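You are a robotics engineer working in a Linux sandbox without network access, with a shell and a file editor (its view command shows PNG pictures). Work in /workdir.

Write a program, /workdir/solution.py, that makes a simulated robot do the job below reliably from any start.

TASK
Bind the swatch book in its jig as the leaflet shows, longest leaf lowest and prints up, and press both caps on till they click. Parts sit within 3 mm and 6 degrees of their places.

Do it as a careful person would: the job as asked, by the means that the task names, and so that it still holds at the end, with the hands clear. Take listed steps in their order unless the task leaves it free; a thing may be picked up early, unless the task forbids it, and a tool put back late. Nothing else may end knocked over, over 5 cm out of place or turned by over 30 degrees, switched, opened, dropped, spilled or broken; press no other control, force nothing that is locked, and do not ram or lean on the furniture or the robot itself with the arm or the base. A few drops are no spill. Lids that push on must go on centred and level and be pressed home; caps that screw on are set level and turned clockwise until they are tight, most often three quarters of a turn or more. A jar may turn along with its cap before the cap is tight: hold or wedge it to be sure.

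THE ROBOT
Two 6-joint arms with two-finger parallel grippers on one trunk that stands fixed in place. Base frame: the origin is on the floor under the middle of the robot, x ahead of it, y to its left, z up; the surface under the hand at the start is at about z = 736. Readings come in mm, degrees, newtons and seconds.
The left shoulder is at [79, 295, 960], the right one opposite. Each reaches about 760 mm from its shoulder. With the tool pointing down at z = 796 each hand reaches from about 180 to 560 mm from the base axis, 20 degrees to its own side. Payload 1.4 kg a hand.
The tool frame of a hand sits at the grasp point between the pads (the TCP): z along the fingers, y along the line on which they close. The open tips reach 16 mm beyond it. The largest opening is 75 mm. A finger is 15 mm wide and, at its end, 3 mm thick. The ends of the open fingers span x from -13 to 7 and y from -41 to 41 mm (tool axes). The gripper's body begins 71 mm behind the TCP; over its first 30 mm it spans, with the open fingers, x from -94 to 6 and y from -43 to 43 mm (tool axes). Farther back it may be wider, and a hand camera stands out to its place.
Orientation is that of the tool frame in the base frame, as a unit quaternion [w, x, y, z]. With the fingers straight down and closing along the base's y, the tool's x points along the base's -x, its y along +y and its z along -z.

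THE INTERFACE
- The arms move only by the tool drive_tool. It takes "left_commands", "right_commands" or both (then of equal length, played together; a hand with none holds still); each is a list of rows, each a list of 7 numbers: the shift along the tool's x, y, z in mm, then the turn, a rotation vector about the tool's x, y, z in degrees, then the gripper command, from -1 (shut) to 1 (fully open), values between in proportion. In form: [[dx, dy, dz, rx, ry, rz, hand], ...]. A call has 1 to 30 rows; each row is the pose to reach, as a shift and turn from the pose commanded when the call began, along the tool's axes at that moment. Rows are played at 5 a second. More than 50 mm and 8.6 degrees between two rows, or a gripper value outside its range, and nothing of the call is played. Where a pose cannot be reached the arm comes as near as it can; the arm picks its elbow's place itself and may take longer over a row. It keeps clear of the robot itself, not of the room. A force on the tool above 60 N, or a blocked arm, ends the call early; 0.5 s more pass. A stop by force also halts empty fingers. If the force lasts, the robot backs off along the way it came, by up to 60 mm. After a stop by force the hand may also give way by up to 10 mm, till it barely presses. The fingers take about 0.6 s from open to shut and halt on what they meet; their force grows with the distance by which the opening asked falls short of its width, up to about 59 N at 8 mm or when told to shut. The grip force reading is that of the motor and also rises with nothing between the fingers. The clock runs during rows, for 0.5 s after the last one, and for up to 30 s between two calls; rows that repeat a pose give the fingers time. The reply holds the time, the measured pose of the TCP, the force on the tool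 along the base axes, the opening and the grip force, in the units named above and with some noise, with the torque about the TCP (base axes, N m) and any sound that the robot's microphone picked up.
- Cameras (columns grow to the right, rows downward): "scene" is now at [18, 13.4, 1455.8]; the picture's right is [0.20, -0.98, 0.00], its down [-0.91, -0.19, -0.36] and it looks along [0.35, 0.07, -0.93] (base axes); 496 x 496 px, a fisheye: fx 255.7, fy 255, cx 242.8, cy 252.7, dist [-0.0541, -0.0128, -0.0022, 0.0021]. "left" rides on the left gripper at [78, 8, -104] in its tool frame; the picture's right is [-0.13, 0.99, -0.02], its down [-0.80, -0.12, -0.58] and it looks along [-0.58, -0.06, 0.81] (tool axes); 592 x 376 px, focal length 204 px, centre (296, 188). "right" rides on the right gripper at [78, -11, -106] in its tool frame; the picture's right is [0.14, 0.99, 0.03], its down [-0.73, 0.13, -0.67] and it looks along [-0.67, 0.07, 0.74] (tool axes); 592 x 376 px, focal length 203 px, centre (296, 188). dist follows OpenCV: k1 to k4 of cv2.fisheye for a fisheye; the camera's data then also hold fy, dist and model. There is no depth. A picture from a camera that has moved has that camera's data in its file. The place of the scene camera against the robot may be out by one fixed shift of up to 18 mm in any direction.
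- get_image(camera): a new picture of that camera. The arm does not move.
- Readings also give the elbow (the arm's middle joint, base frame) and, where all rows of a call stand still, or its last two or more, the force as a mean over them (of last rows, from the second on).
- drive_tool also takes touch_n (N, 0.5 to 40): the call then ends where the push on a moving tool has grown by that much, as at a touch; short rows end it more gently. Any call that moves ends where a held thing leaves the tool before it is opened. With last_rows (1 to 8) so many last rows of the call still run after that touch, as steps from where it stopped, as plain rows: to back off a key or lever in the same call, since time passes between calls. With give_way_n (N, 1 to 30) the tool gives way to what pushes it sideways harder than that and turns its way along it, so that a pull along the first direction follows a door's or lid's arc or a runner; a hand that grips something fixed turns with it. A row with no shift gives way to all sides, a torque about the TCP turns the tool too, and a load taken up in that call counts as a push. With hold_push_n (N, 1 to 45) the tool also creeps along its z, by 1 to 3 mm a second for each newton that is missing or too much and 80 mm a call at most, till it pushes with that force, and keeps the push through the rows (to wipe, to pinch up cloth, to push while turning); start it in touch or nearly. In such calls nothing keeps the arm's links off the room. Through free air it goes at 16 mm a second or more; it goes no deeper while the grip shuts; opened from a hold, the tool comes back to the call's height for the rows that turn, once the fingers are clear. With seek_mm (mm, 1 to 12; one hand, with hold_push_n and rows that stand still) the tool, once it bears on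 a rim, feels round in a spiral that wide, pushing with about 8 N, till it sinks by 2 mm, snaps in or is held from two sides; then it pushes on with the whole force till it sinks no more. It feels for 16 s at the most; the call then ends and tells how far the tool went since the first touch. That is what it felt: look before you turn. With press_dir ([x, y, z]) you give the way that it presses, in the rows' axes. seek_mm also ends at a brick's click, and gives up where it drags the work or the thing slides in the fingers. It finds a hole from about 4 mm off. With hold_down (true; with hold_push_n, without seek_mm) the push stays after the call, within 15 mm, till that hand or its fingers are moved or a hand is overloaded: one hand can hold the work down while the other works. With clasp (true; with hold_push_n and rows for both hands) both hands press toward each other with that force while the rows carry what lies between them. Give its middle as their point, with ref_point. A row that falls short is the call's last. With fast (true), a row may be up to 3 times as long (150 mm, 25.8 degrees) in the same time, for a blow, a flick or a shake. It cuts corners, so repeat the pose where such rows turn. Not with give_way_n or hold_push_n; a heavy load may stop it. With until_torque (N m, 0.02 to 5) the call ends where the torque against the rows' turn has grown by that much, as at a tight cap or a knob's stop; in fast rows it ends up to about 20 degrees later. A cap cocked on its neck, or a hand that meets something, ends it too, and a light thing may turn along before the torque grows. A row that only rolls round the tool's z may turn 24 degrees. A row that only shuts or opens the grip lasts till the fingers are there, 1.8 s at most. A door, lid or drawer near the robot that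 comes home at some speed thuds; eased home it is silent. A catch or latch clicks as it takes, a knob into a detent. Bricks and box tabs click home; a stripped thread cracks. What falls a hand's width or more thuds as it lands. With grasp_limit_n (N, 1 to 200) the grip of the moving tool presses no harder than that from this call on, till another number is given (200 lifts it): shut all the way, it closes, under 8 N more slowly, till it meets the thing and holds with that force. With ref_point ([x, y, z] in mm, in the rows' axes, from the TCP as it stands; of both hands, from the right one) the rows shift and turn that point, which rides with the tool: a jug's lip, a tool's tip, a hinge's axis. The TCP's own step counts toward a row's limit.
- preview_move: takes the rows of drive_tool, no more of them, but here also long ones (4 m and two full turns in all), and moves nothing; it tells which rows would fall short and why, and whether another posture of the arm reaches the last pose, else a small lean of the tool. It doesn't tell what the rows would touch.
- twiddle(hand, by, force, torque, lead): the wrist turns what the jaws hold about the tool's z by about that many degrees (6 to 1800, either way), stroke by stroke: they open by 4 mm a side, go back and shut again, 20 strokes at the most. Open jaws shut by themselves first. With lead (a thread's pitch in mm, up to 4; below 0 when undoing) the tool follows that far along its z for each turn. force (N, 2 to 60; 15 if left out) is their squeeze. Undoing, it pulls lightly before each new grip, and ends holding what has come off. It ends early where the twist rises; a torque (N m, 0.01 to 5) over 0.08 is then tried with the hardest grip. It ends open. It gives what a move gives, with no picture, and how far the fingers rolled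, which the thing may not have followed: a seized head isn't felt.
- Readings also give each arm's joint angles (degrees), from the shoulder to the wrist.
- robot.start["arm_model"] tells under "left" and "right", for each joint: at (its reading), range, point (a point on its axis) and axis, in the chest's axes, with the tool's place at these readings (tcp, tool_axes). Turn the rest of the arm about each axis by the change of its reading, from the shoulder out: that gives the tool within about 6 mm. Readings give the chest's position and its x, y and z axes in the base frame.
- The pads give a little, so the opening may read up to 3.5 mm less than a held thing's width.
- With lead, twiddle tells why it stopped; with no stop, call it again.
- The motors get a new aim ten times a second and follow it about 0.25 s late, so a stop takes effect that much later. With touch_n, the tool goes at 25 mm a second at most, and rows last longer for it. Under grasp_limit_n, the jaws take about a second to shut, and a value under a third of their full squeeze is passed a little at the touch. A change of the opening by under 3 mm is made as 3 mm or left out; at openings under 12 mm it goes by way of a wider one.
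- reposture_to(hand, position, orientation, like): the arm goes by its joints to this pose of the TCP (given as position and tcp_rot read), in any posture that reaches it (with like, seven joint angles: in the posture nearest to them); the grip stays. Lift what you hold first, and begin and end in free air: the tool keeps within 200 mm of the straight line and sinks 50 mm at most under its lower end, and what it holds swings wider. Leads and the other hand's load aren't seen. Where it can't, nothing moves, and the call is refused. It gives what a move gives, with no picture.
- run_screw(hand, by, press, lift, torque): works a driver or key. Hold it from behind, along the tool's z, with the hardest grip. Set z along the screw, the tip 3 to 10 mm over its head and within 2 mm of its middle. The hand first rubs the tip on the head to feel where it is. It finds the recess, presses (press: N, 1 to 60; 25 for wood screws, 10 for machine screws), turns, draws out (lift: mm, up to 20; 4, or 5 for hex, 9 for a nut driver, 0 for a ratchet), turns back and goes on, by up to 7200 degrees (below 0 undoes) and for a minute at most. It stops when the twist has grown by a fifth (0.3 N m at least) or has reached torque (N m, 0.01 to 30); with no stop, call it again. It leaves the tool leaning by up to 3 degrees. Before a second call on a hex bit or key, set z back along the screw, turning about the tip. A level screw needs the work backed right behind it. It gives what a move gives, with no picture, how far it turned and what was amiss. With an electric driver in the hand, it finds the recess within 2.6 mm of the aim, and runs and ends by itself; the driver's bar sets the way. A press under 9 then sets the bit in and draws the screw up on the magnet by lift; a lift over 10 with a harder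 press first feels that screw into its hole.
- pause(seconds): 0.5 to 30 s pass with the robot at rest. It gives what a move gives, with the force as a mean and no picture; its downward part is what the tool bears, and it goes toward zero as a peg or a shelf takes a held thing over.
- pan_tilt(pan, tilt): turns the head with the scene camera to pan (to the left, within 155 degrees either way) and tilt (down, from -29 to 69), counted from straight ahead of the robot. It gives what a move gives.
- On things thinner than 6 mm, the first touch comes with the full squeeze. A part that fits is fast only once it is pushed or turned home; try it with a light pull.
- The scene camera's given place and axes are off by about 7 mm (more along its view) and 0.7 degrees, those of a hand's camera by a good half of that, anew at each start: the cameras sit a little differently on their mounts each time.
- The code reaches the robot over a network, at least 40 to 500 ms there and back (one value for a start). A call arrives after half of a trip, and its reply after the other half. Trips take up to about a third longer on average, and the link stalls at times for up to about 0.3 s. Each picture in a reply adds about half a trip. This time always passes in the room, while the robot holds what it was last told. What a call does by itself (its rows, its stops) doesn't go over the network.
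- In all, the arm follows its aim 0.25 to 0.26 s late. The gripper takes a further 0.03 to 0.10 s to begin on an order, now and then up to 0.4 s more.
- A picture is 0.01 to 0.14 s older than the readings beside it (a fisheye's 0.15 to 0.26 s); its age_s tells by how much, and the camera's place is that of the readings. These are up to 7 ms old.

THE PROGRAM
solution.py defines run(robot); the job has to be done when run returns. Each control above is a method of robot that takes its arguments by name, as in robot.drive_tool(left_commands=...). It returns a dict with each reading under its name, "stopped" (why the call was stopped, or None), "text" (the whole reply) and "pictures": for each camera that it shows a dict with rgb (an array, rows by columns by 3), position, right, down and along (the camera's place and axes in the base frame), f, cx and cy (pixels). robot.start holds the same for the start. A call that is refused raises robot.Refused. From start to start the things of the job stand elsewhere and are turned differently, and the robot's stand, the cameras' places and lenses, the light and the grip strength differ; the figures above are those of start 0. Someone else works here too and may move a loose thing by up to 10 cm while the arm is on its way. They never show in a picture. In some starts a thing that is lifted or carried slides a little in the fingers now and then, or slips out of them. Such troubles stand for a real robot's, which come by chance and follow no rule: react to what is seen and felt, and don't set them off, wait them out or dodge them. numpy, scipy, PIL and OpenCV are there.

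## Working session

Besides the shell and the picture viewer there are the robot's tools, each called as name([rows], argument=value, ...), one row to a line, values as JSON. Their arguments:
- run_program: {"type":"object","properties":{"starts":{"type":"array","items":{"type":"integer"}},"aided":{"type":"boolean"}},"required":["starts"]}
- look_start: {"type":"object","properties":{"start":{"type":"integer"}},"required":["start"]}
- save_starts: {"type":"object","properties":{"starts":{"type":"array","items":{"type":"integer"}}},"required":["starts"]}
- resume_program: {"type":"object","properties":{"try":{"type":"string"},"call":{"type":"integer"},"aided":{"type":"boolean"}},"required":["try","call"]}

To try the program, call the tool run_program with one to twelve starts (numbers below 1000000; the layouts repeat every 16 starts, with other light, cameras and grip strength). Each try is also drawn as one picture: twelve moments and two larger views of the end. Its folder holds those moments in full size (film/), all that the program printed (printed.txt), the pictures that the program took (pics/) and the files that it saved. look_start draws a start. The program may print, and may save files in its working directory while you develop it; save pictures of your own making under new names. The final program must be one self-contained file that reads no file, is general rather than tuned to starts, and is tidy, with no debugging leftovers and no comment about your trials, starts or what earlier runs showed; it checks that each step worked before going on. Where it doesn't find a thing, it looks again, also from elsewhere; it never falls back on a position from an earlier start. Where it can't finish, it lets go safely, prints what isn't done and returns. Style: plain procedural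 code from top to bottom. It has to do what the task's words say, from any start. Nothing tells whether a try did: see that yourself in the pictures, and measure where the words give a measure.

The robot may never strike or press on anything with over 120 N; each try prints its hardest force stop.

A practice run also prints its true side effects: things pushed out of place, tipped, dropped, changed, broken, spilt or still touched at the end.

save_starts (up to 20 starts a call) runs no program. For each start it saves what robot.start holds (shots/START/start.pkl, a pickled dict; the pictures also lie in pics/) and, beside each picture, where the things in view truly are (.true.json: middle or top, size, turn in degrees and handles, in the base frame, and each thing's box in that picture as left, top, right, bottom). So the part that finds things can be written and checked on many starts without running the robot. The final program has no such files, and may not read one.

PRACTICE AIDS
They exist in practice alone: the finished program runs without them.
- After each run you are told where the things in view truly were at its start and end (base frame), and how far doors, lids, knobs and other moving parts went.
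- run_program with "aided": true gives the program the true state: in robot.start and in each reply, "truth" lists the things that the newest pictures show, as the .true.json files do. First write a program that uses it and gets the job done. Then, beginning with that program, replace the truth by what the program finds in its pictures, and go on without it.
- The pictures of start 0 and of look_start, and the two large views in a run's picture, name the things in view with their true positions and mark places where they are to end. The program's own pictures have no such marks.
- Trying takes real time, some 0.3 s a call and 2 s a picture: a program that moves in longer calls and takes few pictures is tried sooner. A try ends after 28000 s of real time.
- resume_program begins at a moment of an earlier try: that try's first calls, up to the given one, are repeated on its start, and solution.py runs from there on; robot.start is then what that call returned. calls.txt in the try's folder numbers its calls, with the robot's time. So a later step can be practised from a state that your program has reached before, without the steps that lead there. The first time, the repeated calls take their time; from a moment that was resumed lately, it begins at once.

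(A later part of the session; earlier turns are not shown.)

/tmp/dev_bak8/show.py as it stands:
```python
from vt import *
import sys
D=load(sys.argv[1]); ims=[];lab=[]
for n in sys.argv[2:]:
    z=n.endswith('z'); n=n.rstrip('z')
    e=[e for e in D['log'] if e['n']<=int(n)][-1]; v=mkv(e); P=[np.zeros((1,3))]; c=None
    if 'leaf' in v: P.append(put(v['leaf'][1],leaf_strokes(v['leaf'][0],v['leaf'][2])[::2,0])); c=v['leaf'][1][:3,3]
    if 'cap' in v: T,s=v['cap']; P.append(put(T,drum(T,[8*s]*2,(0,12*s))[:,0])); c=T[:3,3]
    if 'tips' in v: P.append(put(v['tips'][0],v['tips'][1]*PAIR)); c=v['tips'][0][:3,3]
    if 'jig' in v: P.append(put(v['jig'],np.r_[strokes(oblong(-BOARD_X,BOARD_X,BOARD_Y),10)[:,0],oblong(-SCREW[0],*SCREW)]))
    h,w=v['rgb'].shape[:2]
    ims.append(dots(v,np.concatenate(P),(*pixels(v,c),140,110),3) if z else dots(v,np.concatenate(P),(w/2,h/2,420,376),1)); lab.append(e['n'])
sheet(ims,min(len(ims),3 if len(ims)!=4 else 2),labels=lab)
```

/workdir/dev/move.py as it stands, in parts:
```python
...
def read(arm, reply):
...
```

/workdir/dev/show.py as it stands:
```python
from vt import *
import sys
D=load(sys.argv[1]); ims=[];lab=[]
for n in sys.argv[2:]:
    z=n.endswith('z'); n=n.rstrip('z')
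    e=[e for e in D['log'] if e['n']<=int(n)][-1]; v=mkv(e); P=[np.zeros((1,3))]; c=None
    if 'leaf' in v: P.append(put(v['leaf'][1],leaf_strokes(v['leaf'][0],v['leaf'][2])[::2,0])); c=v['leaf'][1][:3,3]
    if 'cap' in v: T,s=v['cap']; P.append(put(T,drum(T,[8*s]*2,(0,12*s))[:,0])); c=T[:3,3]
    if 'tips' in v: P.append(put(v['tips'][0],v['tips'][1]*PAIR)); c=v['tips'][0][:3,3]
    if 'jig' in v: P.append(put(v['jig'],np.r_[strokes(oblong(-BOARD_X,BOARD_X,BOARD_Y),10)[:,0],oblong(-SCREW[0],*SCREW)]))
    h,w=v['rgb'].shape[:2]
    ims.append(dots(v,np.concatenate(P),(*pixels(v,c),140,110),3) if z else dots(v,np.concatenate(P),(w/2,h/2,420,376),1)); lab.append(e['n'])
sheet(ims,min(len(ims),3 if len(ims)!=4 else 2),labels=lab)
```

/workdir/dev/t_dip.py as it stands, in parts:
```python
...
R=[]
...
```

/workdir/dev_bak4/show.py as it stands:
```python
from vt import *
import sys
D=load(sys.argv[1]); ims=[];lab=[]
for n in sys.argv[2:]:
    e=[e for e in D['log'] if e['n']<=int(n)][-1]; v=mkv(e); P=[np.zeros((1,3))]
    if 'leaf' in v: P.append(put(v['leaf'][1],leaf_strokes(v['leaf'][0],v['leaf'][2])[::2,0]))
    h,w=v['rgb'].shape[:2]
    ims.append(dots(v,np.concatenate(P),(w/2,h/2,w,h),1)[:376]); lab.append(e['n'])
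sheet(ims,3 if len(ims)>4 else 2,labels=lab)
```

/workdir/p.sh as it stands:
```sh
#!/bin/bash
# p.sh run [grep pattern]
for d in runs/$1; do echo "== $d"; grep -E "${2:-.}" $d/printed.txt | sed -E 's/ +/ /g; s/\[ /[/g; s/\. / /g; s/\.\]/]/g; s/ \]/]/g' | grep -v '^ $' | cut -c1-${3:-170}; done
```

```bash
cd /workdir; ./p.sh '046*' 'SETBACK|pressed|on post|heard|bound|Stopped|Not done|short|stack|cover|width|calib|mount' | cut -c1-130 | head -150
```

```text
== runs/046_start1615
#18 mount 1 [-1.51 3.22 3.15]
#34 mount 1 [-4.29 0.44 6.15]
#34 calib [-0.94 -0.6 -0.27 -0.89 -1.04 2.7 -0.75 0.13 -1.24 3.03 0.98 2.13 -0.42 4.91 -4.31 0.04] 1.38
#41 cover [112 13.5 4 0 0 2.1] 1.07 0.768
#56 short 3.91
#58 stack -6.57
#61 stack -5.12
#68 stack -2.83
#70 width 63.8 64.3
#75 cover [104.9 5.1 4 0 0 0.7] 1.08 0.982
#107 width 57.1 58.1
#121 width 56.8 58
#149 width 56.8 57.8
#215 bound floral leaf 0.887 [-1.1 -0.4 1.5 0 -0.4 0] 1.07
#233 width 57.1 57.7
#277 bound striped leaf 0.883 [0.6 -1.9 1.7 -0.6 -0.2 -0.2] 1.07
#309 width 57.1 57.8
#352 SETBACK the fingers did not get into place
#368 width 57.1 58
#452 bound spotted leaf 0.864 [-0.8 0.4 1.3 -0.7 0.9 0.2] 1.07
#504 width 57.1 58
#540 SETBACK the jig is not where it was expected
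#569 width 57.1 58
#597 width 56.8 58
#636 bound zigzag leaf 0.736 [-0.7 3.2 0.5 -0.6 0 0.7] 1.07
#636 CHECKPOINT title cover
#641 scene title cover [(0.71, array([518., -393])), (0.45, array([549., -311])), (0.45, array([626., -344])), (0.44, array([449.,
#645 found title cover 0.933 [509.2 -394.7 765 -0.3 -0 71.3]
#664 width 57.1 58
#693 bound title cover 0.833 [0.1 0.5 1.1 -0.8 -0.9 -0.6] 1.07
#713 width 16.2 17.2
#768 on post 0 [-0.3 -1 0 0 -0 0]
#770 on post 0 [0 0.1 0 -0 0 0]
#772 on post 0 [-1.3 -0.8 0.1 0 -0 0]
#809 width 15.4 17.2
#1087 SETBACK it did not go over the posts
#1134 width 15.1 17.2
#1449 SETBACK it did not go over the posts
#1487 width 15.1 17.2
#1763 SETBACK it did not go over the posts
#1794 width 16 17.2
#2025 SETBACK it did not go over the posts
#2042 SETBACK not where it was expected
#2067 width 16.2 17.2
#2262 SETBACK it did not go over the posts
#2275 REPLY ["left hand out of reach, approached as far as the arm can: row 7 (row 7: the arm can't take that pose from this postu
#2275 SETBACK the arm fell short
cap: the arm fell short
#2287 SETBACK not where it was expected
#2309 width 16 17.2
#2337 width 15.7 17.2
#2618 SETBACK it did not go over the posts
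#2642 width 16.2 17.2
#2729 SETBACK the jig is not where it was expected
#2752 width 15.1 17.2
#2767 SETBACK the jig is not where it was expected
#2802 width 16 17.2
#2845 SETBACK the jig is not where it was expected
Stopped: a cap could not be pressed on Not in place: a cap, a cap.
== runs/046_start1631
#18 mount 1 [0.49 1.48 -7.92]
#36 mount 1 [5.8 4.23 -0.48]
#36 calib [-0.49 -0.03 0.44 -1.24 -0.77 1.56 -0.67 1.25 -0.3 1.24 0.66 0.94 -9.7 -3.62 0.24 0.01] 1.09
#43 cover [111.9 14 4 0 0 2.2] 1.07 0.832
#56 short 1.8
#58 stack -5.01
#60 width 63.8 64
#65 cover [105.4 5.3 4 0 0 0.9] 1.07 0.979
#93 width 57 58
#105 width 57 57.9
#133 width 57.2 57.9
#136 SETBACK stopped in row 5 (right hand): the held thing left the tool; the commanded pose is now the measured one
#155 width 57.2 57.9
#183 bound floral leaf 0.868 [0.1 -2 -0.9 0.1 -0.2 -0.4] 1.07
#204 width 57.2 58
#234 bound striped leaf 0.868 [-0.2 -1.8 -0.7 0.2 -0.9 -0.2] 1.08
#275 width 56.8 58.1
#293 SETBACK not where it was expected
#316 width 56.8 58
#426 bound spotted leaf 0.903 [-1 -0.2 1.2 -0.4 1.3 -0.5] 1.07
#465 width 57 57.9
#492 width 57.2 57.9
#518 bound zigzag leaf 0.917 [0.6 -0.4 -0.7 -0.5 -0.1 0.3] 1.07
#518 CHECKPOINT title cover
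#523 scene title cover [(0.54, array([552., -314])), (0.53, array([528., -388])), (0.53, array([636., -326])), (0.46, array([459.,
#527 found title cover 0.1 [615.8 -333.6 750.5 0.1 0 74.8]
#529 found title cover 0.211 [568.8 -401.8 751.3 -0.1 -0.2 -121.1]
#532 found title cover 0.981 [509.7 -392.7 751.8 -0.6 0.1 72.8]
#551 width 57.2 57.9
#694 bound title cover 0.917 [-1.2 -0.4 -0.7 -0.7 -0.7 0.6] 1.07
#713 width 16.1 17.2
#882 on post 1 [-0.5 0.1 -2.6 0 0.4 0]
#910 REPLY ['heard: snap']
#911 pressed [1.1 3.1 -2.5 2.5 -0.3 -0.2]
#917 on post 1 [-0.1 -0.1 -3.7 0 0.2 0]
#931 SETBACK not where it was expected
#940 SETBACK not where it was expected
#952 SETBACK not where it was expected
#998 width 16 17.2
#1114 on post 1 [-1.1 -0.7 -2.7 -0.5 0.1 0]
#1138 REPLY ['heard: snap']
#1139 pressed [0.9 4 -2.6 1.7 -0.3 -0.2]
#1146 on post 1 [0.4 0 -4.2 -0.4 0.2 -0]
The book is bound, and both caps have clicked.
== runs/046_start1647
#19 mount 1 [5.09 0.57 -5.38]
#35 mount 1 [-0.8 3.2 6.04]
#35 calib [-0.64 -0.76 0.37 -0.76 -0.9 2.6 -0.53 0.76 -1.57 2.82 0.91 1.9 8.76 -6.33 5.22 0.21] 1.26
#42 cover [111.5 14.3 4 0 0 2.4] 1.07 0.83
#57 short 2.51
#59 stack -5.7
#61 width 63.8 64
#66 cover [104.7 5.6 4 0 0 0.6] 1.07 0.955
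#93 width 57.1 57.7
#105 width 56.8 58
#133 width 57.1 57.8
#136 SETBACK stopped in row 18 (right hand): the held thing left the tool; the commanded pose is now the measured one
#153 SETBACK out of reach
#155 SETBACK out of reach
#159 SETBACK out of reach
#161 SETBACK out of reach
#163 SETBACK out of reach
#165 SETBACK out of reach
#167 SETBACK out of reach
#169 SETBACK out of reach
#171 SETBACK out of reach
#173 SETBACK out of reach
#175 SETBACK out of reach
#177 SETBACK out of reach
#179 SETBACK out of reach
#183 SETBACK out of reach
Stopped: the floral leaf could not be bound Not in place: floral leaf, striped leaf, spotted leaf, zigzag leaf, title cover, a cap
```

```bash
cd /workdir; ./p.sh '046_start1615' | awk -F'[# ]' '$2>=693 && $2<=1000' | cut -c1-130
```

```text
#693 bound title cover 0.833 [0.1 0.5 1.1 -0.8 -0.9 -0.6] 1.07
#693 tips [104.51 5.66] 0.791 True
#693 CHECKPOINT square
#696 askew [0.35 0.58 0.78] 1.21
#696 CHECKPOINT 0
#700 scene caps [(0.96, array([390., -108])), (0.9, array([596., -332])), (0.41, array([556., -218])), (0.4, array([510., -206])),
#703 found cap 1 [386.9 -103.9 734.9 0.1 -0.2 0]
#703 plan right [390.4 -101.8 756.1 42.8 -159.8 5.6] [531 -23.1 812.5 -119.3 -119.3 -15.7] True
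#710 hover [-3.3 -0.9 -10.8 -0.1 -1.8 -0] taps 1 elbow 64
#712 high -0.295 [-0.9 0.7 0 -0.7 -0.4 0] 0 0.5
#713 width 16.2 17.2
#715 held cap [-0.8 -0.3 22 -177.7 0.1 -24]
#718 tips [104.91 6.07] 0.751 True
#728 hover [-4.7 -4 6.4 -0.4 -1.1 -0.6] taps 7 elbow 57
#731 hover [1.5 -4 9.8 -0.1 -2.3 -0.1] taps 2 elbow 57
#737 hover [0.5 -3.2 9 -0.1 -2 -0.1] taps 5 elbow 57
#743 hover [-1.7 -0.6 3.6 -0.1 -0.9 -0.1] taps 3 elbow 58
#748 hover [1.4 -1.2 5.2 -0.3 -1.2 -0] taps 4 elbow 59
#751 hover [-0.3 -1.3 1.6 -0.4 -0.8 -0.1] taps 2 elbow 58
#760 hover [-0.7 -2.6 7.4 -0.5 -1.9 -0.2] taps 6 elbow 57
#762 hover [1 -3.3 8.4 -0.5 -1.5 -0.2] taps 1 elbow 57
#764 entered [0.6 -1.9 -4.1 -0 -1.8 0.1]
#768 on post 0 [-0.3 -1 0 0 -0 0]
#770 on post 0 [0 0.1 0 -0 0 0]
#772 on post 0 [-1.3 -0.8 0.1 0 -0 0]
#776 found cap 1 [497.4 33.9 739.3 0 -0 0]
#776 plan right [492.8 36.6 760.1 166.5 -44.6 29.4] [530.7 -24 812 -116.4 -116.4 -20.5] True
#789 hover [5.3 -1.6 -3.1 1 0 0.6] taps 5 elbow 53
#791 hover [-1.3 -0.5 -0.2 0.8 -1.8 0.3] taps 1 elbow 53
#796 hover [6.3 -3.9 -13.2 1.2 -0.2 0.8] taps 2 elbow 52
#798 hover [3.9 -4.1 -12.3 1.3 -0.8 0.8] taps 1 elbow 52
#800 high -3.22 [-1.9 0.6 2.7 -0 -0.9 0.3] 0 0.5
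#805 hover [6 -3.3 -13.5 1.1 0.2 0.6] taps 2 elbow 52
#806 hover [5.4 -5.4 -13.7 1.6 -0.2 0.7] taps 0 elbow 52
#808 high 0.463 [-0.8 -0.8 -0.8 0.3 -0.6 0.2] 0 -1
#809 width 15.4 17.2
#811 held cap [-1.4 -0.4 22.7 176.4 -0.2 33.5]
#816 tips [104.91 5.87] 0.788 True
#822 hover [0.4 -4.7 9.4 -1.1 -0.9 -0.2] taps 3 elbow 60
#825 hover [1.8 -3.6 11.8 -0.9 -1 -0.1] taps 2 elbow 60
#828 hover [1.1 -4.3 11.2 -0.8 -0.7 -0.2] taps 2 elbow 61
#830 entered [0.1 -2.4 1.4 -0.3 -0.9 -0.1]
#833 tips [105.72 5.49] 0.752 True
#842 hover [-5.3 -5.4 9.4 -1.2 -0.9 -0.6] taps 6 elbow 62
#844 hover [2.9 -5.5 15.9 -1.1 -3.6 0] taps 1 elbow 62
#849 hover [-2.8 -1.1 3.5 -0.2 -0.5 0.1] taps 2 elbow 60
#852 hover [1.5 -2.8 7.6 -0.1 -1.9 -0.1] taps 2 elbow 61
#855 hover [0.2 -2.2 4.7 -0.2 -1.6 -0] taps 2 elbow 61
#857 entered [0.3 -1.1 0.5 -0.1 -2.6 0]
#860 tips [105.72 5.49] 0.678 True
#868 hover [-6.9 -1.2 6.4 -0.5 -0 -0.4] taps 5 elbow 62
#871 hover [1.9 -4.7 12.3 -1.1 -3 -0] taps 2 elbow 62
#880 hover [1.6 -4.4 12.1 -1 -3.3 0] taps 7 elbow 62
#887 hover [-0.4 -2.2 5.9 -0.3 -0.4 0] taps 4 elbow 60
#890 hover [1.9 -2.2 7.2 -0.3 -1.2 0] taps 2 elbow 59
#892 hover [-0.1 -2.5 5.7 -0.4 -0.7 0] taps 1 elbow 60
#894 entered [-0.7 -1.2 -0.7 -0.2 -1.2 0.1]
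#896 entered [-0.1 -2.9 -0.5 -0.5 -1.5 0.1] again
#899 tips [106.13 4.49] 0.758 True
#907 hover [-4.8 -5.7 11.3 -1.5 -1.6 -0.4] taps 5 elbow 60
#914 hover [3.2 -5.1 16.6 -1.1 -3.4 -0.1] taps 6 elbow 60
#915 hover [1.8 -4.7 17 -1 -3.1 -0.1] taps 0 elbow 60
#921 hover [-1.4 -3.9 10.2 -0.7 -1.4 -0.5] taps 3 elbow 58
#930 hover [2.4 -4 12.4 -0.6 -1.8 -0.1] taps 7 elbow 58
#932 hover [1 -3.9 12.4 -0.7 -1.6 0.1] taps 1 elbow 58
#943 hover [-0.5 -4.6 9.2 -1.1 -0.9 -0.2] taps 7 elbow 58
#946 hover [2.3 -3.5 11 -0.7 -1.3 -0.1] taps 2 elbow 58
#950 hover [0.7 -3.7 10.2 -0.6 -0.9 -0.1] taps 3 elbow 58
#952 entered [1.5 -1.9 -1 0.2 -1.7 -0.1]
#954 entered [1.7 -2.1 -0.9 0.3 -1.8 -0] again
#957 tips [106.53 4.7] 0.692 True
#964 hover [-3.3 -6.2 10.2 -1.4 -0.9 -0.4] taps 4 elbow 59
#969 hover [2.6 -5.1 16.4 -0.8 -2.3 -0.1] taps 4 elbow 59
#971 hover [1 -4.9 15 -0.8 -1.9 -0.2] taps 1 elbow 59
#978 hover [-0.4 -5 8.8 -1 -1.3 -0.3] taps 4 elbow 58
#980 hover [1.9 -3.2 10.7 -0.4 -1.3 -0.1] taps 1 elbow 58
#982 entered [0.1 -0.8 -1.8 -0 -1.3 -0.2]
#984 entered [0.2 -1 -1.9 -0.1 -1.7 -0.2] again
#987 tips [106.13 4.49] 0.668 True
#995 hover [-3 -5 12.3 -1.2 -1 -0.4] taps 5 elbow 58
#998 hover [2.7 -4.3 16 -1.1 -2.6 0] taps 2 elbow 58
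```

```bash
cd /workdir/dev; python3 -W ignore show.py 046_start1615 693 760 768 830 830z 870z
```

```text
(no output)
```

View /workdir/pics/a.png

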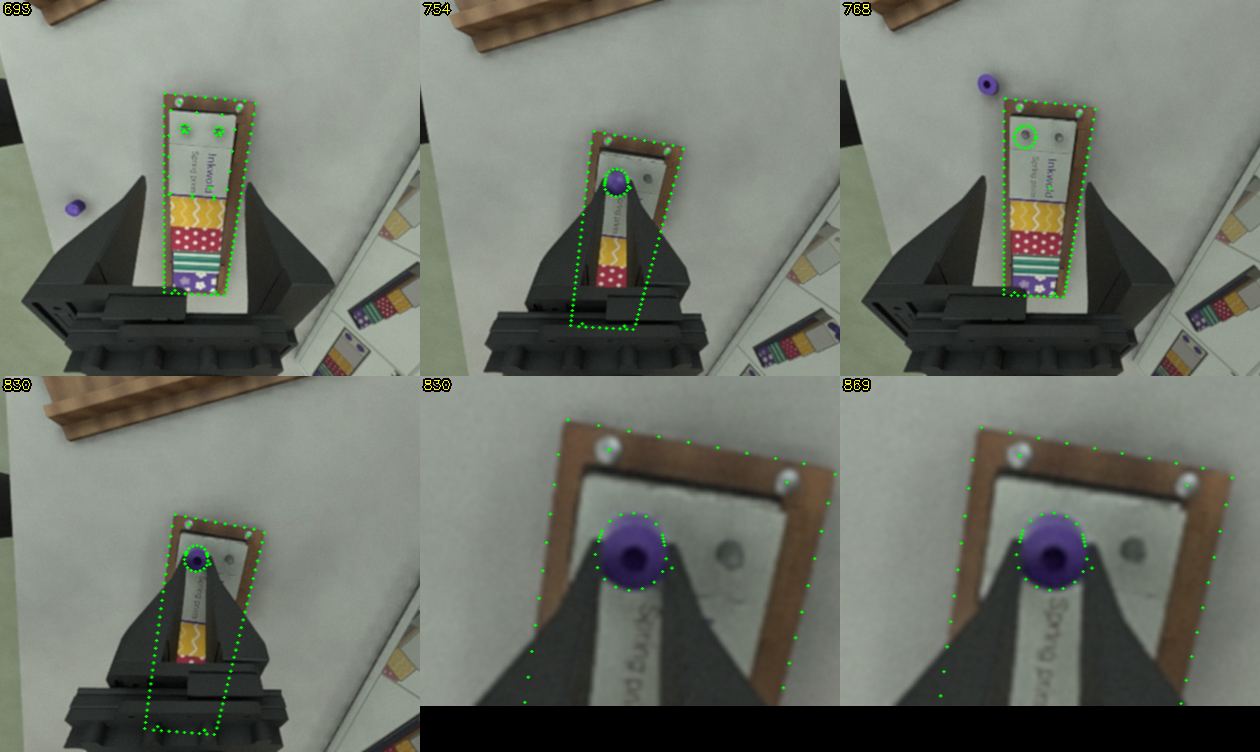

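```bash
cd /workdir; cat > /tmp/c.py <<'E'
import glob,re
for d in sorted(glob.glob('runs/03[3-9]*')+glob.glob('runs/04*')):
    try: L=open(d+'/printed.txt').read().split('\n')
    except: continue
    out=[];on=False
    for l in L:
        if 'CHECKPOINT 0' in l: on=True
        if not on: continue
        m=re.search(r'\[(.*?)\]',l)
        if 'held cap' in l: out.append('| H%s'%m.group(1).split()[2])
        if 'entered' in l:
            v=m.group(1).split(); out.append('%s(%.1f)%s'%(v[2],(float(v[0])**2+float(v[1])**2)**.5,'a' if 'again' in l else ''))
        if 'on post' in l: out.append('P'+(m.group(1).split()[2] if ' 0 [' not in l else 'X'))
    if out: print(d[5:].replace('start',''),' '.join(out)[:190])
E
python3 /tmp/c.py
```

```text
036_1602 | H21.4 -5.9(0.4) P-1.5 P-2.4 | H22.5 -1.(1.3) -1.1(1.3)a -5.6(0.0) P-2.5 P-2.9
037_1611 | H20.3 -2.7(0.6) -7.2(0.4)a P-2.8 P-4.3 | H19.5 | H21.1 -2.4(0.4) -3.(1.0)a -2.9(0.4) -4.1(0.6)a P-2.6 P-3.1
037_1612 | H23.1 | H20.4 -0.9(0.9) -0.9(0.9)a -5.1(0.3) P-1.3 P-1.7 | H20.1 | H20.5 -6.6(0.1) P-1. P-1.9
037_1618 | H21.8 -7.(0.7) P-1.4 P-2.6 | H21.3 -6.8(0.5) P-1.4 P-2.5
038_1601 | H21.6 -5.8(0.7) P-1.9 P-3.1 | H20.7 -5.8(0.5) P-1.7 P-2.
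041_1618 | H18.9 -7.6(0.2) P-1.8 P-1.8 | H21.9 -6.(0.0) P-1.1 P-2.4
043_1606 | H22.9 PX PX PX | H21.9 -5.1(0.5) P-0.9 P-1.7 | H17.7 | H19.7 | H19.2 1.7(0.7) 2.(0.7) 1.9(2.0) 2.1(1.5) 2.(0.7) 1.8(1.8) 1.8(1.6) 2.4(2.9) | H20.7 1.2(1.3) 0.9(0.6) | H22.4 1.(1.5) 1.1(0.9
043_1617 | H23.8 PX PX PX | H22.8 -2.1(0.3) -2.1(0.1)a -1.6(0.5) -1.8(0.5)a -1.5(1.5) -1.5(1.5)a -1.1(0.9) -1.1(1.0)a -1.3(1.6) -1.2(1.4)a -0.6(1.9) -0.6(2.0)a -1.2(2.8) -1.1(2.7)a 0.2(2.7) | H19.8 -
044_1601 | H21.2 | H24.4 -4.9(0.7) P-2.2 P-3.2 | H21.2 | H23.1 -5.6(0.6) P-2. P-2.5
044_1603 | H18.5 -6.6(0.3) P-1.6 P-2.1 | H20.7 -0.5(2.9) -6.8(0.3) P-1. P-1.7
044_1604 | H19.2 | H22. -5.(1.1) P-5.1 P-5.4 | H17.8 | H21.5 -6.(0.9) P-3.9 P-3.8
044_1606 | H20.5 -5.3(0.6) P-0.8 P-2.6 | H18.4 | H20.6 -4.6(0.7) P-2. P-2.4
044_1607 | H20.2 -4.9(0.8) P-1.8 P-2.2 | H23. -4.1(0.3) P-0.8 P-1.5
044_1618 | H20.6 -6.4(0.1) P-1.1 P-1.6 | H21.2 -6.1(0.2) P-1.1 P-1.6
044_1631 | H21.8 1.7(2.6) -6.8(0.6) P-1.5 P-2.3 | H21.7 -2.1(2.4) -4.9(4.0)a PX PX PX
045_1602 | H19.3 -1.3(1.2) -1.5(2.0)a -1.6(1.2) -1.7(1.3)a -6.6(0.7) P-2.2 P-3.2 | H24.2 -7.(0.7) P-2. P-2.4
045_1618 | H22.9 -7.6(0.3) P-0.9 P-1.7 | H18.4 -6.5(0.3) P-0.8 P-1.9
045_1631 | H20.6 -3.(3.1) -3.3(3.4)a -4.4(0.4) P-3.5 P-3.8 | H22. -7.(1.6) P-2.7 P-3.6
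046_1615 | H22. -4.1(2.0) PX PX PX | H22.7 1.4(2.4) 0.5(1.1) -0.7(1.4) -0.5(2.9)a -1.(2.4) -0.9(2.7)a -1.8(0.8) -1.9(1.0)a -2.4(2.8) -2.2(3.1)a -2.5(2.4) -2.8(3.2)a -3.(2.7) -2.6(3.4)a | H20.9 1.7(2.
046_1631 | H20.6 -2.7(1.9) -2.7(2.3)a -3.1(0.9) -3.4(0.9)a -2.7(2.2) -3.1(2.9)a -1.6(1.9) -3.2(3.0)a -3.8(1.1) -4.4(0.9)a P-2.6 P-3.7 | H20.5 -1.2(3.4) -1.(5.6)a -7.1(0.6) P-2.7 P-4.2
```

```bash
cd /workdir/dev; cat t_dip.py; cat kin.py
```

```text
from vt import *
import os,sys
R=[]
for d in sorted(glob.glob('/workdir/runs/'+sys.argv[1])):
    D=load(os.path.basename(d)); L=D['log']
    for a,b in zip(L,L[1:]):
        s=' '.join(b.get('said',[]))
        if 'entered' in s and 'again' not in s:
            arm=[x for x in D['job']['arms'] if x['hand']==b['hand']][0]; q=([a['joints']]+[t[-1] for t in D['taps'] if a['n']<t[0]<b['n']])[-1]
            H=b['mount']@(b['leaf'][1] if 'leaf' in b else b['cap'][0]); P=[(forward(arm,x+arm['error'])@H)[:3,3] for x in (a['joints'],q,b['joints'])]
            z=float(re.search(r'hover \[([^\]]*)',' '.join(a['said'])).group(1).split()[2])+P[1][2]-P[0][2]; E=np.array(re.search(r'entered \[([^\]]*)',s).group(1).split(),float)
            u=(P[1]-arm['base'])[:2]; u/=norm(u); J=slopes(arm,q+arm['error'],H); ratio=J[:2,1]@u/J[2,1]
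            R.append((q[2],'%s %4d el %3.0f hov %4.1f short %4.1f out %4.1f seen %4.1f dq %s'%(d[-4:],b['n'],q[2],z,z+7+P[2][2]-P[1][2],(P[2]-P[1])[:2]@u+ratio*z,E[2],' '.join('%.1f'%x for x in (b['joints']-q)[1:4]))))
R.sort(); print('\n'.join(r[1] for r in R[:30]+R[30::3]))
import itertools
import re

import cv2
import numpy as np
from scipy.optimize import least_squares
from scipy.spatial.transform import Rotation

HANDS = ("left", "right")
SIDE = {"left": 1, "right": -1}
UP = np.array([0.0, 0.0, 1.0])

# ---------------------------------------------------------------- poses (4 x 4, mm, degrees)


def pose(shift=(0, 0, 0), turn=(0, 0, 0)):
    T = np.eye(4)
    T[:3, :3] = cv2.Rodrigues(np.radians(np.array(turn, float)))[0]
    T[:3, 3] = shift
    return T


def inv(T):
    return np.linalg.inv(T)


def put(T, points):
    return np.asarray(points, float) @ T[:3, :3].T + T[:3, 3]


def turn_of(T):
    return np.degrees(Rotation.from_matrix(T[:3, :3]).as_rotvec())


def heading_of(T):
    return np.degrees(np.arctan2(T[1, 0], T[0, 0]))


def levelled(T):
    return pose(T[:3, 3], (0, 0, heading_of(T)))


def norm(v):
    return float(np.linalg.norm(v))


# ---------------------------------------------------------------- the arms' geometry


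def arm_links(model, chest):
    point, axis = np.array(model["point"]), np.array(model["axis"])
    wrist = point[5] + axis[5] * (axis[5] @ (point[4] - point[5]))
    fore = point[4] - point[3]
    return {
        "base": np.array([*point[0, :2], point[1, 2]]) + chest,
        "offset": norm((point[1] - point[0])[:2]),
        "upper": norm(point[3] - point[1]),
        "fore": norm(fore),
        "bend": model["at"][1] + model["at"][3] - np.degrees(np.arccos(fore[2] / norm(fore))),
        "wrist": norm(wrist - point[4]),
        "tool": np.array(model["tool_axes"]) @ (model["tcp"] - wrist),
    }


def forward(arm, q):
    T = pose(arm["base"], (0, 0, q[0])) @ pose((arm["offset"], 0, 0), (0, q[1], 0))
    T = T @ pose((0, 0, arm["upper"]), (0, q[2] - arm["bend"], 0))
    T = T @ pose((0, 0, arm["fore"]), (0, q[3] + arm["bend"], 0))
    T = T @ pose((0, 0, arm["wrist"]), (q[4], 0, 0)) @ pose(turn=(0, 0, q[5]))
    return T @ pose(arm["tool"])


def slopes(arm, q, carried=np.eye(4)):
    """How a pose that the tool carries shifts and turns (rows) for a degree of each joint (columns)."""
    T, *moved = (forward(arm, q + step) @ carried for step in [0, *np.eye(6) / 100])
    return 100 * np.column_stack([np.r_[(M - T)[:3, 3], turn_of(M @ inv(T))] for M in moved])


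def joints_for(arm, T, error=0):
    """Joint readings for a tool pose, and how far (about degrees) it lies inside the arm's limits."""
    w = T[:3, 3] - T[:3, :3] @ arm["tool"] - arm["base"]
    swing = np.degrees(np.arctan2(w[1], w[0]))
    M = pose(turn=(0, 0, -swing)) @ T
    pitch = np.arctan2(M[0, 2], M[2, 2]) % (2 * np.pi)
    lean, roll = np.degrees([np.arcsin(np.clip(-M[1, 2], -1, 1)), np.arctan2(M[1, 0], M[1, 1])])
    out = np.hypot(w[0], w[1]) - arm["offset"] - arm["wrist"] * np.sin(pitch)
    up = w[2] - arm["wrist"] * np.cos(pitch)
    a, b, span = arm["upper"], arm["fore"], np.hypot(out, up)
    elbow = np.arccos(np.clip((span**2 - a * a - b * b) / (2 * a * b), -1, 1))
    lift = np.arctan2(out, up) - np.arctan2(b * np.sin(elbow), a + b * np.cos(elbow))
    lift, elbow = np.degrees(lift), np.degrees(elbow) + arm["bend"]
    q = np.array([swing, lift, elbow, np.degrees(pitch) - lift - elbow, lean, roll]) - error
    room = min((a + b - span) / 3, (out - 110) / 3, 153 - q[2], 88 - abs(q[3]), 88 - abs(q[4]), 118 - abs(q[5]))
    return q, room
```

```bash
cd /workdir/dev; cat > /tmp/d.py <<'E'
exec(open('t_dip.py').read().replace("R.sort(); print('\\n'.join(r[1] for r in R[:30]+R[30::3]))",""))
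import collections
G=collections.defaultdict(list)
for q,s in R:
    w=s.split(); G[w[0]].append([q,float(w[5]),float(w[7]),float(w[9]),float(w[11])])
for k,v in G.items():
    v=np.array(v); ok=v[v[:,4]<-3.5]; print(k,len(v),len(ok),'el,hov,short,out,seen',ok.mean(0).round(1),ok.std(0).round(1))
print('\n'.join(r[1] for r in R if r[1][:4] in('1631',))[-2400:])
E
PYTHONPATH=$PYTHONPATH:. python3 -W ignore /tmp/d.py '04[4-6]*'
```

```text
1601 7 7 el,hov,short,out,seen [65.5  7.6  1.5  1.1 -4.8] [3.4 1.4 0.7 0.3 0.7]
1603 8 7 el,hov,short,out,seen [88.9  4.4 -0.8 -0.8 -6.4] [11.5  1.5  0.7  0.5  1.1]
1604 7 6 el,hov,short,out,seen [60.2  7.7  0.7  0.1 -5.1] [6.4 2.2 0.5 0.6 0.6]
1606 9 6 el,hov,short,out,seen [66.1  6.   1.2 -0.1 -5. ] [4.9 0.7 0.6 0.5 0.5]
1607 7 7 el,hov,short,out,seen [67.2  6.3  0.8 -0.6 -5.2] [12.1  1.5  1.3  0.6  1.1]
1615 65 7 el,hov,short,out,seen [59.2  9.4  0.9 -0.3 -5.3] [1.9 1.6 1.8 1.  1.9]
1618 14 14 el,hov,short,out,seen [104.8   5.7  -0.8  -0.4  -6.7] [7.3 0.6 0.8 0.4 1.1]
1631 56 20 el,hov,short,out,seen [56.5 10.6  1.7 -0.1 -5.6] [3.3 4.1 4.9 1.5 1.7]
1602 9 7 el,hov,short,out,seen [105.5   5.1  -0.7  -0.4  -6.5] [7.4 0.4 0.2 0.4 0.4]
 -1.4 dq 1.0 0.3 -0.8
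1631  505 el  55 hov  7.4 short  2.8 out -0.6 seen -3.1 dq 0.9 0.7 -0.8
1631  666 el  64 hov  8.9 short  0.6 out  0.1 seen -5.6 dq 1.4 0.8 -1.5
1631  796 el  57 hov  4.9 short  1.0 out  0.4 seen -5.3 dq 0.9 0.8 -1.4
1631  871 el  56 hov 10.0 short  1.4 out -0.6 seen -4.0 dq 1.1 1.3 -1.5
1631  933 el  56 hov 10.9 short  8.1 out  1.9 seen  2.8 dq 1.1 0.1 -0.6
1631 1001 el  58 hov  6.7 short -1.1 out -0.8 seen  0.2 dq 1.4 0.5 -1.0
1631 1021 el  57 hov  9.8 short  3.8 out -0.0 seen -2.0 dq 1.5 -0.1 -0.2
1631 1114 el  55 hov  4.4 short  2.8 out  0.6 seen  1.0 dq 0.5 1.0 -1.4
1631 1172 el  58 hov -2.6 short  3.0 out  2.0 seen  3.2 dq 0.3 -0.1 -0.8
1631 1212 el  58 hov  6.9 short  1.7 out -0.4 seen  0.2 dq 1.0 0.9 -1.2
1631 1237 el  58 hov  9.1 short  6.0 out  0.7 seen -1.4 dq 0.9 0.5 -0.7
1631 1282 el  58 hov  5.3 short  2.3 out  0.6 seen -3.2 dq 1.0 0.4 -0.9
1631 1340 el  59 hov 11.2 short  6.5 out  1.0 seen -1.1 dq 1.1 0.5 -0.8
1631 1363 el  60 hov 10.4 short -0.6 out -0.1 seen -6.1 dq 1.9 0.4 -1.2
1631 1430 el  61 hov 10.1 short  2.5 out  2.4 seen -3.0 dq 1.5 0.4 -1.4
1631 1451 el  62 hov 11.8 short  1.7 out -0.3 seen -4.4 dq 1.9 0.0 -0.4
1631 1605 el  55 hov  9.0 short  0.4 out  0.8 seen -7.0 dq 1.9 -0.2 -0.7
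1631  177 el  54 hov  7.7 short -0.2 out -0.7 seen -5.2 dq 1.1 1.2 -1.5
1631  228 el  58 hov  9.2 short  0.7 out  0.0 seen -5.5 dq 1.6 0.2 -0.9
1631  341 el  58 hov  7.8 short  3.6 out  1.1 seen -1.8 dq 1.3 0.1 -0.7
1631  399 el  59 hov  7.8 short  2.4 out -0.0 seen -3.0 dq 1.2 0.5 -0.9
1631  418 el  60 hov 10.9 short  2.3 out  0.0 seen -2.9 dq 1.7 0.0 -0.5
1631  510 el  55 hov  9.6 short  3.2 out  0.1 seen -3.2 dq 1.2 0.6 -0.9
1631  591 el  61 hov 11.1 short  4.4 out  1.2 seen -1.0 dq 1.4 0.4 -1.0
1631  619 el  59 hov  8.4 short  3.2 out  0.5 seen -2.8 dq 1.0 0.8 -1.2
1631  688 el  60 hov  5.1 short -0.9 out -0.9 seen -6.3 dq 1.0 1.1 -1.5
1631  729 el  57 hov 11.1 short  2.4 out  1.6 seen -2.7 dq 1.5 0.7 -1.5
1631  760 el  58 hov  7.8 short  2.4 out  0.9 seen -3.1 dq 1.1 0.8 -1.4
1631  796 el  58 hov  9.6 short  3.0 out  1.1 seen -2.7 dq 1.0 1.3 -1.9
1631  835 el  57 hov 11.9 short  3.6 out  0.7 seen -1.6 dq 1.6 0.3 -0.8
1631  875 el  58 hov 15.4 short  1.6 out -0.3 seen -3.8 dq 1.8 1.0 -1.5
1631 1067 el  51 hov  7.6 short  4.3 out  2.7 seen -1.2 dq 1.1 0.3 -1.4
1631 1110 el  51 hov 14.8 short -1.3 out -2.1 seen -7.1 dq 2.1 0.8 -1.1
```

```bash
cd /workdir; cat > /tmp/c2.py <<'E'
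import glob,re,numpy as np
A=[];B=[]
for d in sorted(glob.glob('runs/03[3-9]*')+glob.glob('runs/04*')):
    try: L=open(d+'/printed.txt').read().split('\n')
    except: continue
    cap=False;el=0
    for l in L:
        if 'CHECKPOINT 0' in l: cap=True
        if 'elbow' in l and 'hover' in l: el=int(l.split()[-1]); taps=int(l.split()[-3]); 
        if ' high ' in l and not cap:
            w=l.split()
            if float(w[-1])==0.5: A.append((el,float(w[2])+0.5))
        if 'entered' in l and not cap:
            v=np.array(re.search(r'\[(.*?)\]',l).group(1).split(),float); B.append((el,v[2],np.hypot(*v[:2]),'again' in l))
A=np.array(A);B=np.array(B)
for lo in range(40,150,10):
    a=A[(A[:,0]>=lo)&(A[:,0]<lo+10),1]; b=B[(B[:,0]>=lo)&(B[:,0]<lo+10)&(B[:,3]==0),1]
    print(lo,len(a),np.median(a).round(1),a.std().round(1),'|',len(b),np.sort(b).round(0).astype(int).tolist() if len(b)<70 else np.percentile(b,[10,30,50,70,90]))
print(np.sort(B[B[:,1]<-4,2]).round(1)[-40:], (B[:,1]<-4).sum())
print(B[B[:,3]==1][:,1:3].round(1).tolist())
E
python3 -W ignore /tmp/c2.py
```

```text
40 10 2.9 2.4 | 2 [2, 6]
50 8 1.5 3.2 | 74 [-5.84 -4.5  -3.25 -2.09  0.76]
60 12 1.4 1.1 | 38 [-7, -6, -6, -6, -6, -6, -6, -6, -6, -5, -5, -5, -5, -5, -5, -4, -4, -4, -4, -4, -4, -3, -2, -2, -2, -2, -1, -1, -1, -1, -1, 0, 0, 0, 0, 0, 0, 0]
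70 10 0.1 2.2 | 35 [-6, -5, -5, -5, -4, -4, -4, -3, -3, 0, 0, 0, 0, 0, 0, 0, 0, 0, 0, 0, 0, 0, 0, 0, 0, 0, 2, 2, 2, 3, 3, 3, 3, 3, 3]
80 27 0.8 1.5 | 60 [-7, -7, -6, 0, 0, 0, 0, 0, 0, 0, 0, 0, 0, 0, 0, 0, 0, 0, 0, 0, 1, 2, 2, 2, 2, 2, 2, 2, 2, 2, 2, 2, 2, 2, 2, 2, 2, 2, 2, 2, 2, 2, 2, 2, 2, 2, 2, 2, 3, 3, 3, 3, 3, 3, 3, 3, 3, 3, 3, 3]
90 17 0.1 1.7 | 14 [-8, -8, -7, -7, -7, -7, -7, -6, -6, -4, 0, 0, 0, 2]
100 28 -0.2 1.7 | 12 [-8, -8, -8, -7, -7, -7, -7, -6, -6, -6, -6, -4]
110 17 -1.0 1.6 | 11 [-8, -8, -8, -7, -7, -6, -6, -6, -6, -6, -4]
120 9 -1.2 1.1 | 1 [-7]
130 11 -0.2 3.3 | 0 []
140 2 1.7 3.5 | 0 []
[0.8 0.8 0.8 0.8 0.8 0.8 0.8 0.8 0.9 0.9 0.9 0.9 0.9 0.9 0.9 1.  1.  1.
 1.1 1.2 1.2 1.2 1.2 1.2 1.2 1.2 1.2 1.3 1.3 1.3 1.3 1.3 1.4 1.4 1.5 1.6
 1.6 1.6 1.8 2.3] 104
[[-3.0, 0.4], [-2.7, 0.7], [-8.4, 0.9], [-3.7, 1.2], [-4.2, 1.3], [-1.8, 0.7], [-2.6, 1.1], [-6.5, 1.2], [-0.6, 2.1], [-2.8, 0.3], [-2.0, 0.4], [-1.0, 0.8], [-3.0, 0.5], [-7.9, 0.5], [-8.6, 0.5], [-7.7, 1.3], [-7.8, 1.1], [-8.3, 0.8], [-10.7, 0.7], [-8.0, 0.3], [-2.1, 0.6], [-1.6, 1.4], [-7.2, 0.4], [0.2, 4.4], [-4.1, 0.0], [-1.9, 1.1], [-1.5, 0.8], [-3.1, 0.5], [-3.8, 10.1], [-3.9, 9.8], [-2.2, 0.6], [-1.5, 1.2], [-2.1, 4.8], [-2.6, 1.2], [-3.7, 2.6], [-1.1, 1.2], [-4.3, 1.0], [-5.7, 0.7], [0.4, 1.3], [-1.4, 3.0], [-3.4, 0.1], [-0.5, 4.3], [-9.7, 1.2], [-7.5, 1.3], [-5.6, 0.3], [-0.9, 3.8], [-3.1, 1.3], [-3.0, 0.7], [-7.4, 0.9], [-8.8, 0.6], [-0.9, 2.4], [-2.8, 1.2]]
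```

```bash
cd /workdir; ./p.sh '046_start1647' | awk -F'[# ]' '$2>=105 && $2<=156' | cut -c1-150;  ./p.sh '046_start1631' | awk -F'[# ]' '$2>=118 && $2<=158' | cut -c1-150; sed -n 132,138p runs/046_start1647/calls.txt; sed -n 132,138p runs/046_start1631/calls.txt; cd dev; python3 -W ignore show.py 046_start1647 132 135 152; cp ../pics/a.png ../pics/b.png;  python3 -W ignore show.py 046_start1631 132 135 143 931 940 952
```

```text
#105 width 56.8 58
#107 held [-0.1 0.6 0.4 0 0.2 0.5]
#120 found floral leaf 0.908 [449.9 -43.1 738.5 0.5 -0.9 85.3]
#123 take right [-42.7 0 13 179.3 0 15.7] 0.95 [448.6 -42.1 738.9 0.3 -0.9 85.4]
#128 hover [4.3 7.3 -12.4 -0.8 0.6 0] taps 2 elbow 101
#130 hover [6.4 6.3 -12.9 -0.6 1.3 -0] taps 1 elbow 101
#132 high 1.34 [0.4 1.5 -1.2 0.8 0.5 0.3] 0.5 2.5
#133 width 57.1 57.8
#135 held [-1.3 -0.5 -1.6 -0.1 0.1 -0.6]
#136 REPLY ['stopped in row 18 (right hand): the held thing left the tool; the commanded pose is now the measured one']
#136 SETBACK stopped in row 18 (right hand): the held thing left the tool; the commanded pose is now the measured one
#140 REGAIN right True [-0.4 -2.46 1.24 -1.19 -1.21 0.61]
#142 found floral leaf 0.69 [499.9 -35.5 751.5 -18.5 -17.6 83.6]
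#144 found floral leaf 0.469 [479.9 -224.3 748.6 -20.4 -19.4 -93.5]
#148 scene floral leaf [(0.96, array([496., -31])), (0.79, array([481., -269])), (0.57, array([471., -203])), (0.57, array([479., -83])), (0.56, array
#151 found floral leaf 0.675 [499.4 -33.8 735.6 0 -1.2 85.5]
#153 found floral leaf 0.706 [497.6 -32.4 743.6 -12.7 -12.5 84.8]
#153 SETBACK out of reach
#155 found floral leaf 0.711 [499.6 -34.8 753.2 -19.4 -17.5 83.8]
#155 SETBACK out of reach
#120 found floral leaf 0.925 [452.7 -46.8 730.8 -0.1 -0.2 85]
#123 take right [-42.7 0 13 179.3 0 15.7] 0.9 [449.9 -46.7 730.9 -0.2 -0.7 85]
#128 hover [5 10.5 -11.9 -1.6 0.7 -0.1] taps 2 elbow 100
#130 hover [7.4 7.3 -12.7 -0.8 1.5 -0] taps 1 elbow 100
#132 high 0.835 [0.1 1.8 -0.8 1.1 0.1 0.4] 0.5 2.5
#133 width 57.2 57.9
#135 held [-0.9 -0.4 -0.7 -0.1 0.2 -0.6]
#136 REPLY ['stopped in row 5 (right hand): the held thing left the tool; the commanded pose is now the measured one']
#136 SETBACK stopped in row 5 (right hand): the held thing left the tool; the commanded pose is now the measured one
#140 REGAIN right True [-0.63 0.14 -1.2 0.92 -1.14 -0.65]
#142 found floral leaf 0.882 [443.4 -47.9 731.8 -0.2 -0.1 85.8]
#145 take right [-41.4 0 12.3 179.8 0 7.9] 0.896 [438.3 -45.5 731.3 -0.1 -0.9 86.2]
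#150 hover [5.4 9.2 -12.3 -1.3 0.5 -0.3] taps 2 elbow 100
#152 hover [5.7 6.7 -11.9 -0.7 1.3 -0.3] taps 1 elbow 100
#154 high 0.782 [1 1.4 -0.7 0.9 -0.2 -0] 0.5 2.5
#155 width 57.2 57.9
#157 held [-1.7 -0.6 -0.8 -0.1 0.1 -0.7]
132 373.4 s get_image
133 376.3 s drive_tool
134 379.0 s drive_tool
135 379.3 s get_image
136 385.2 s drive_tool
137 387.1 s drive_tool
138 388.5 s drive_tool
132 364.2 s get_image
133 366.9 s drive_tool
134 369.4 s drive_tool
135 369.6 s get_image
136 372.4 s drive_tool
137 374.1 s drive_tool
138 375.4 s drive_tool
```

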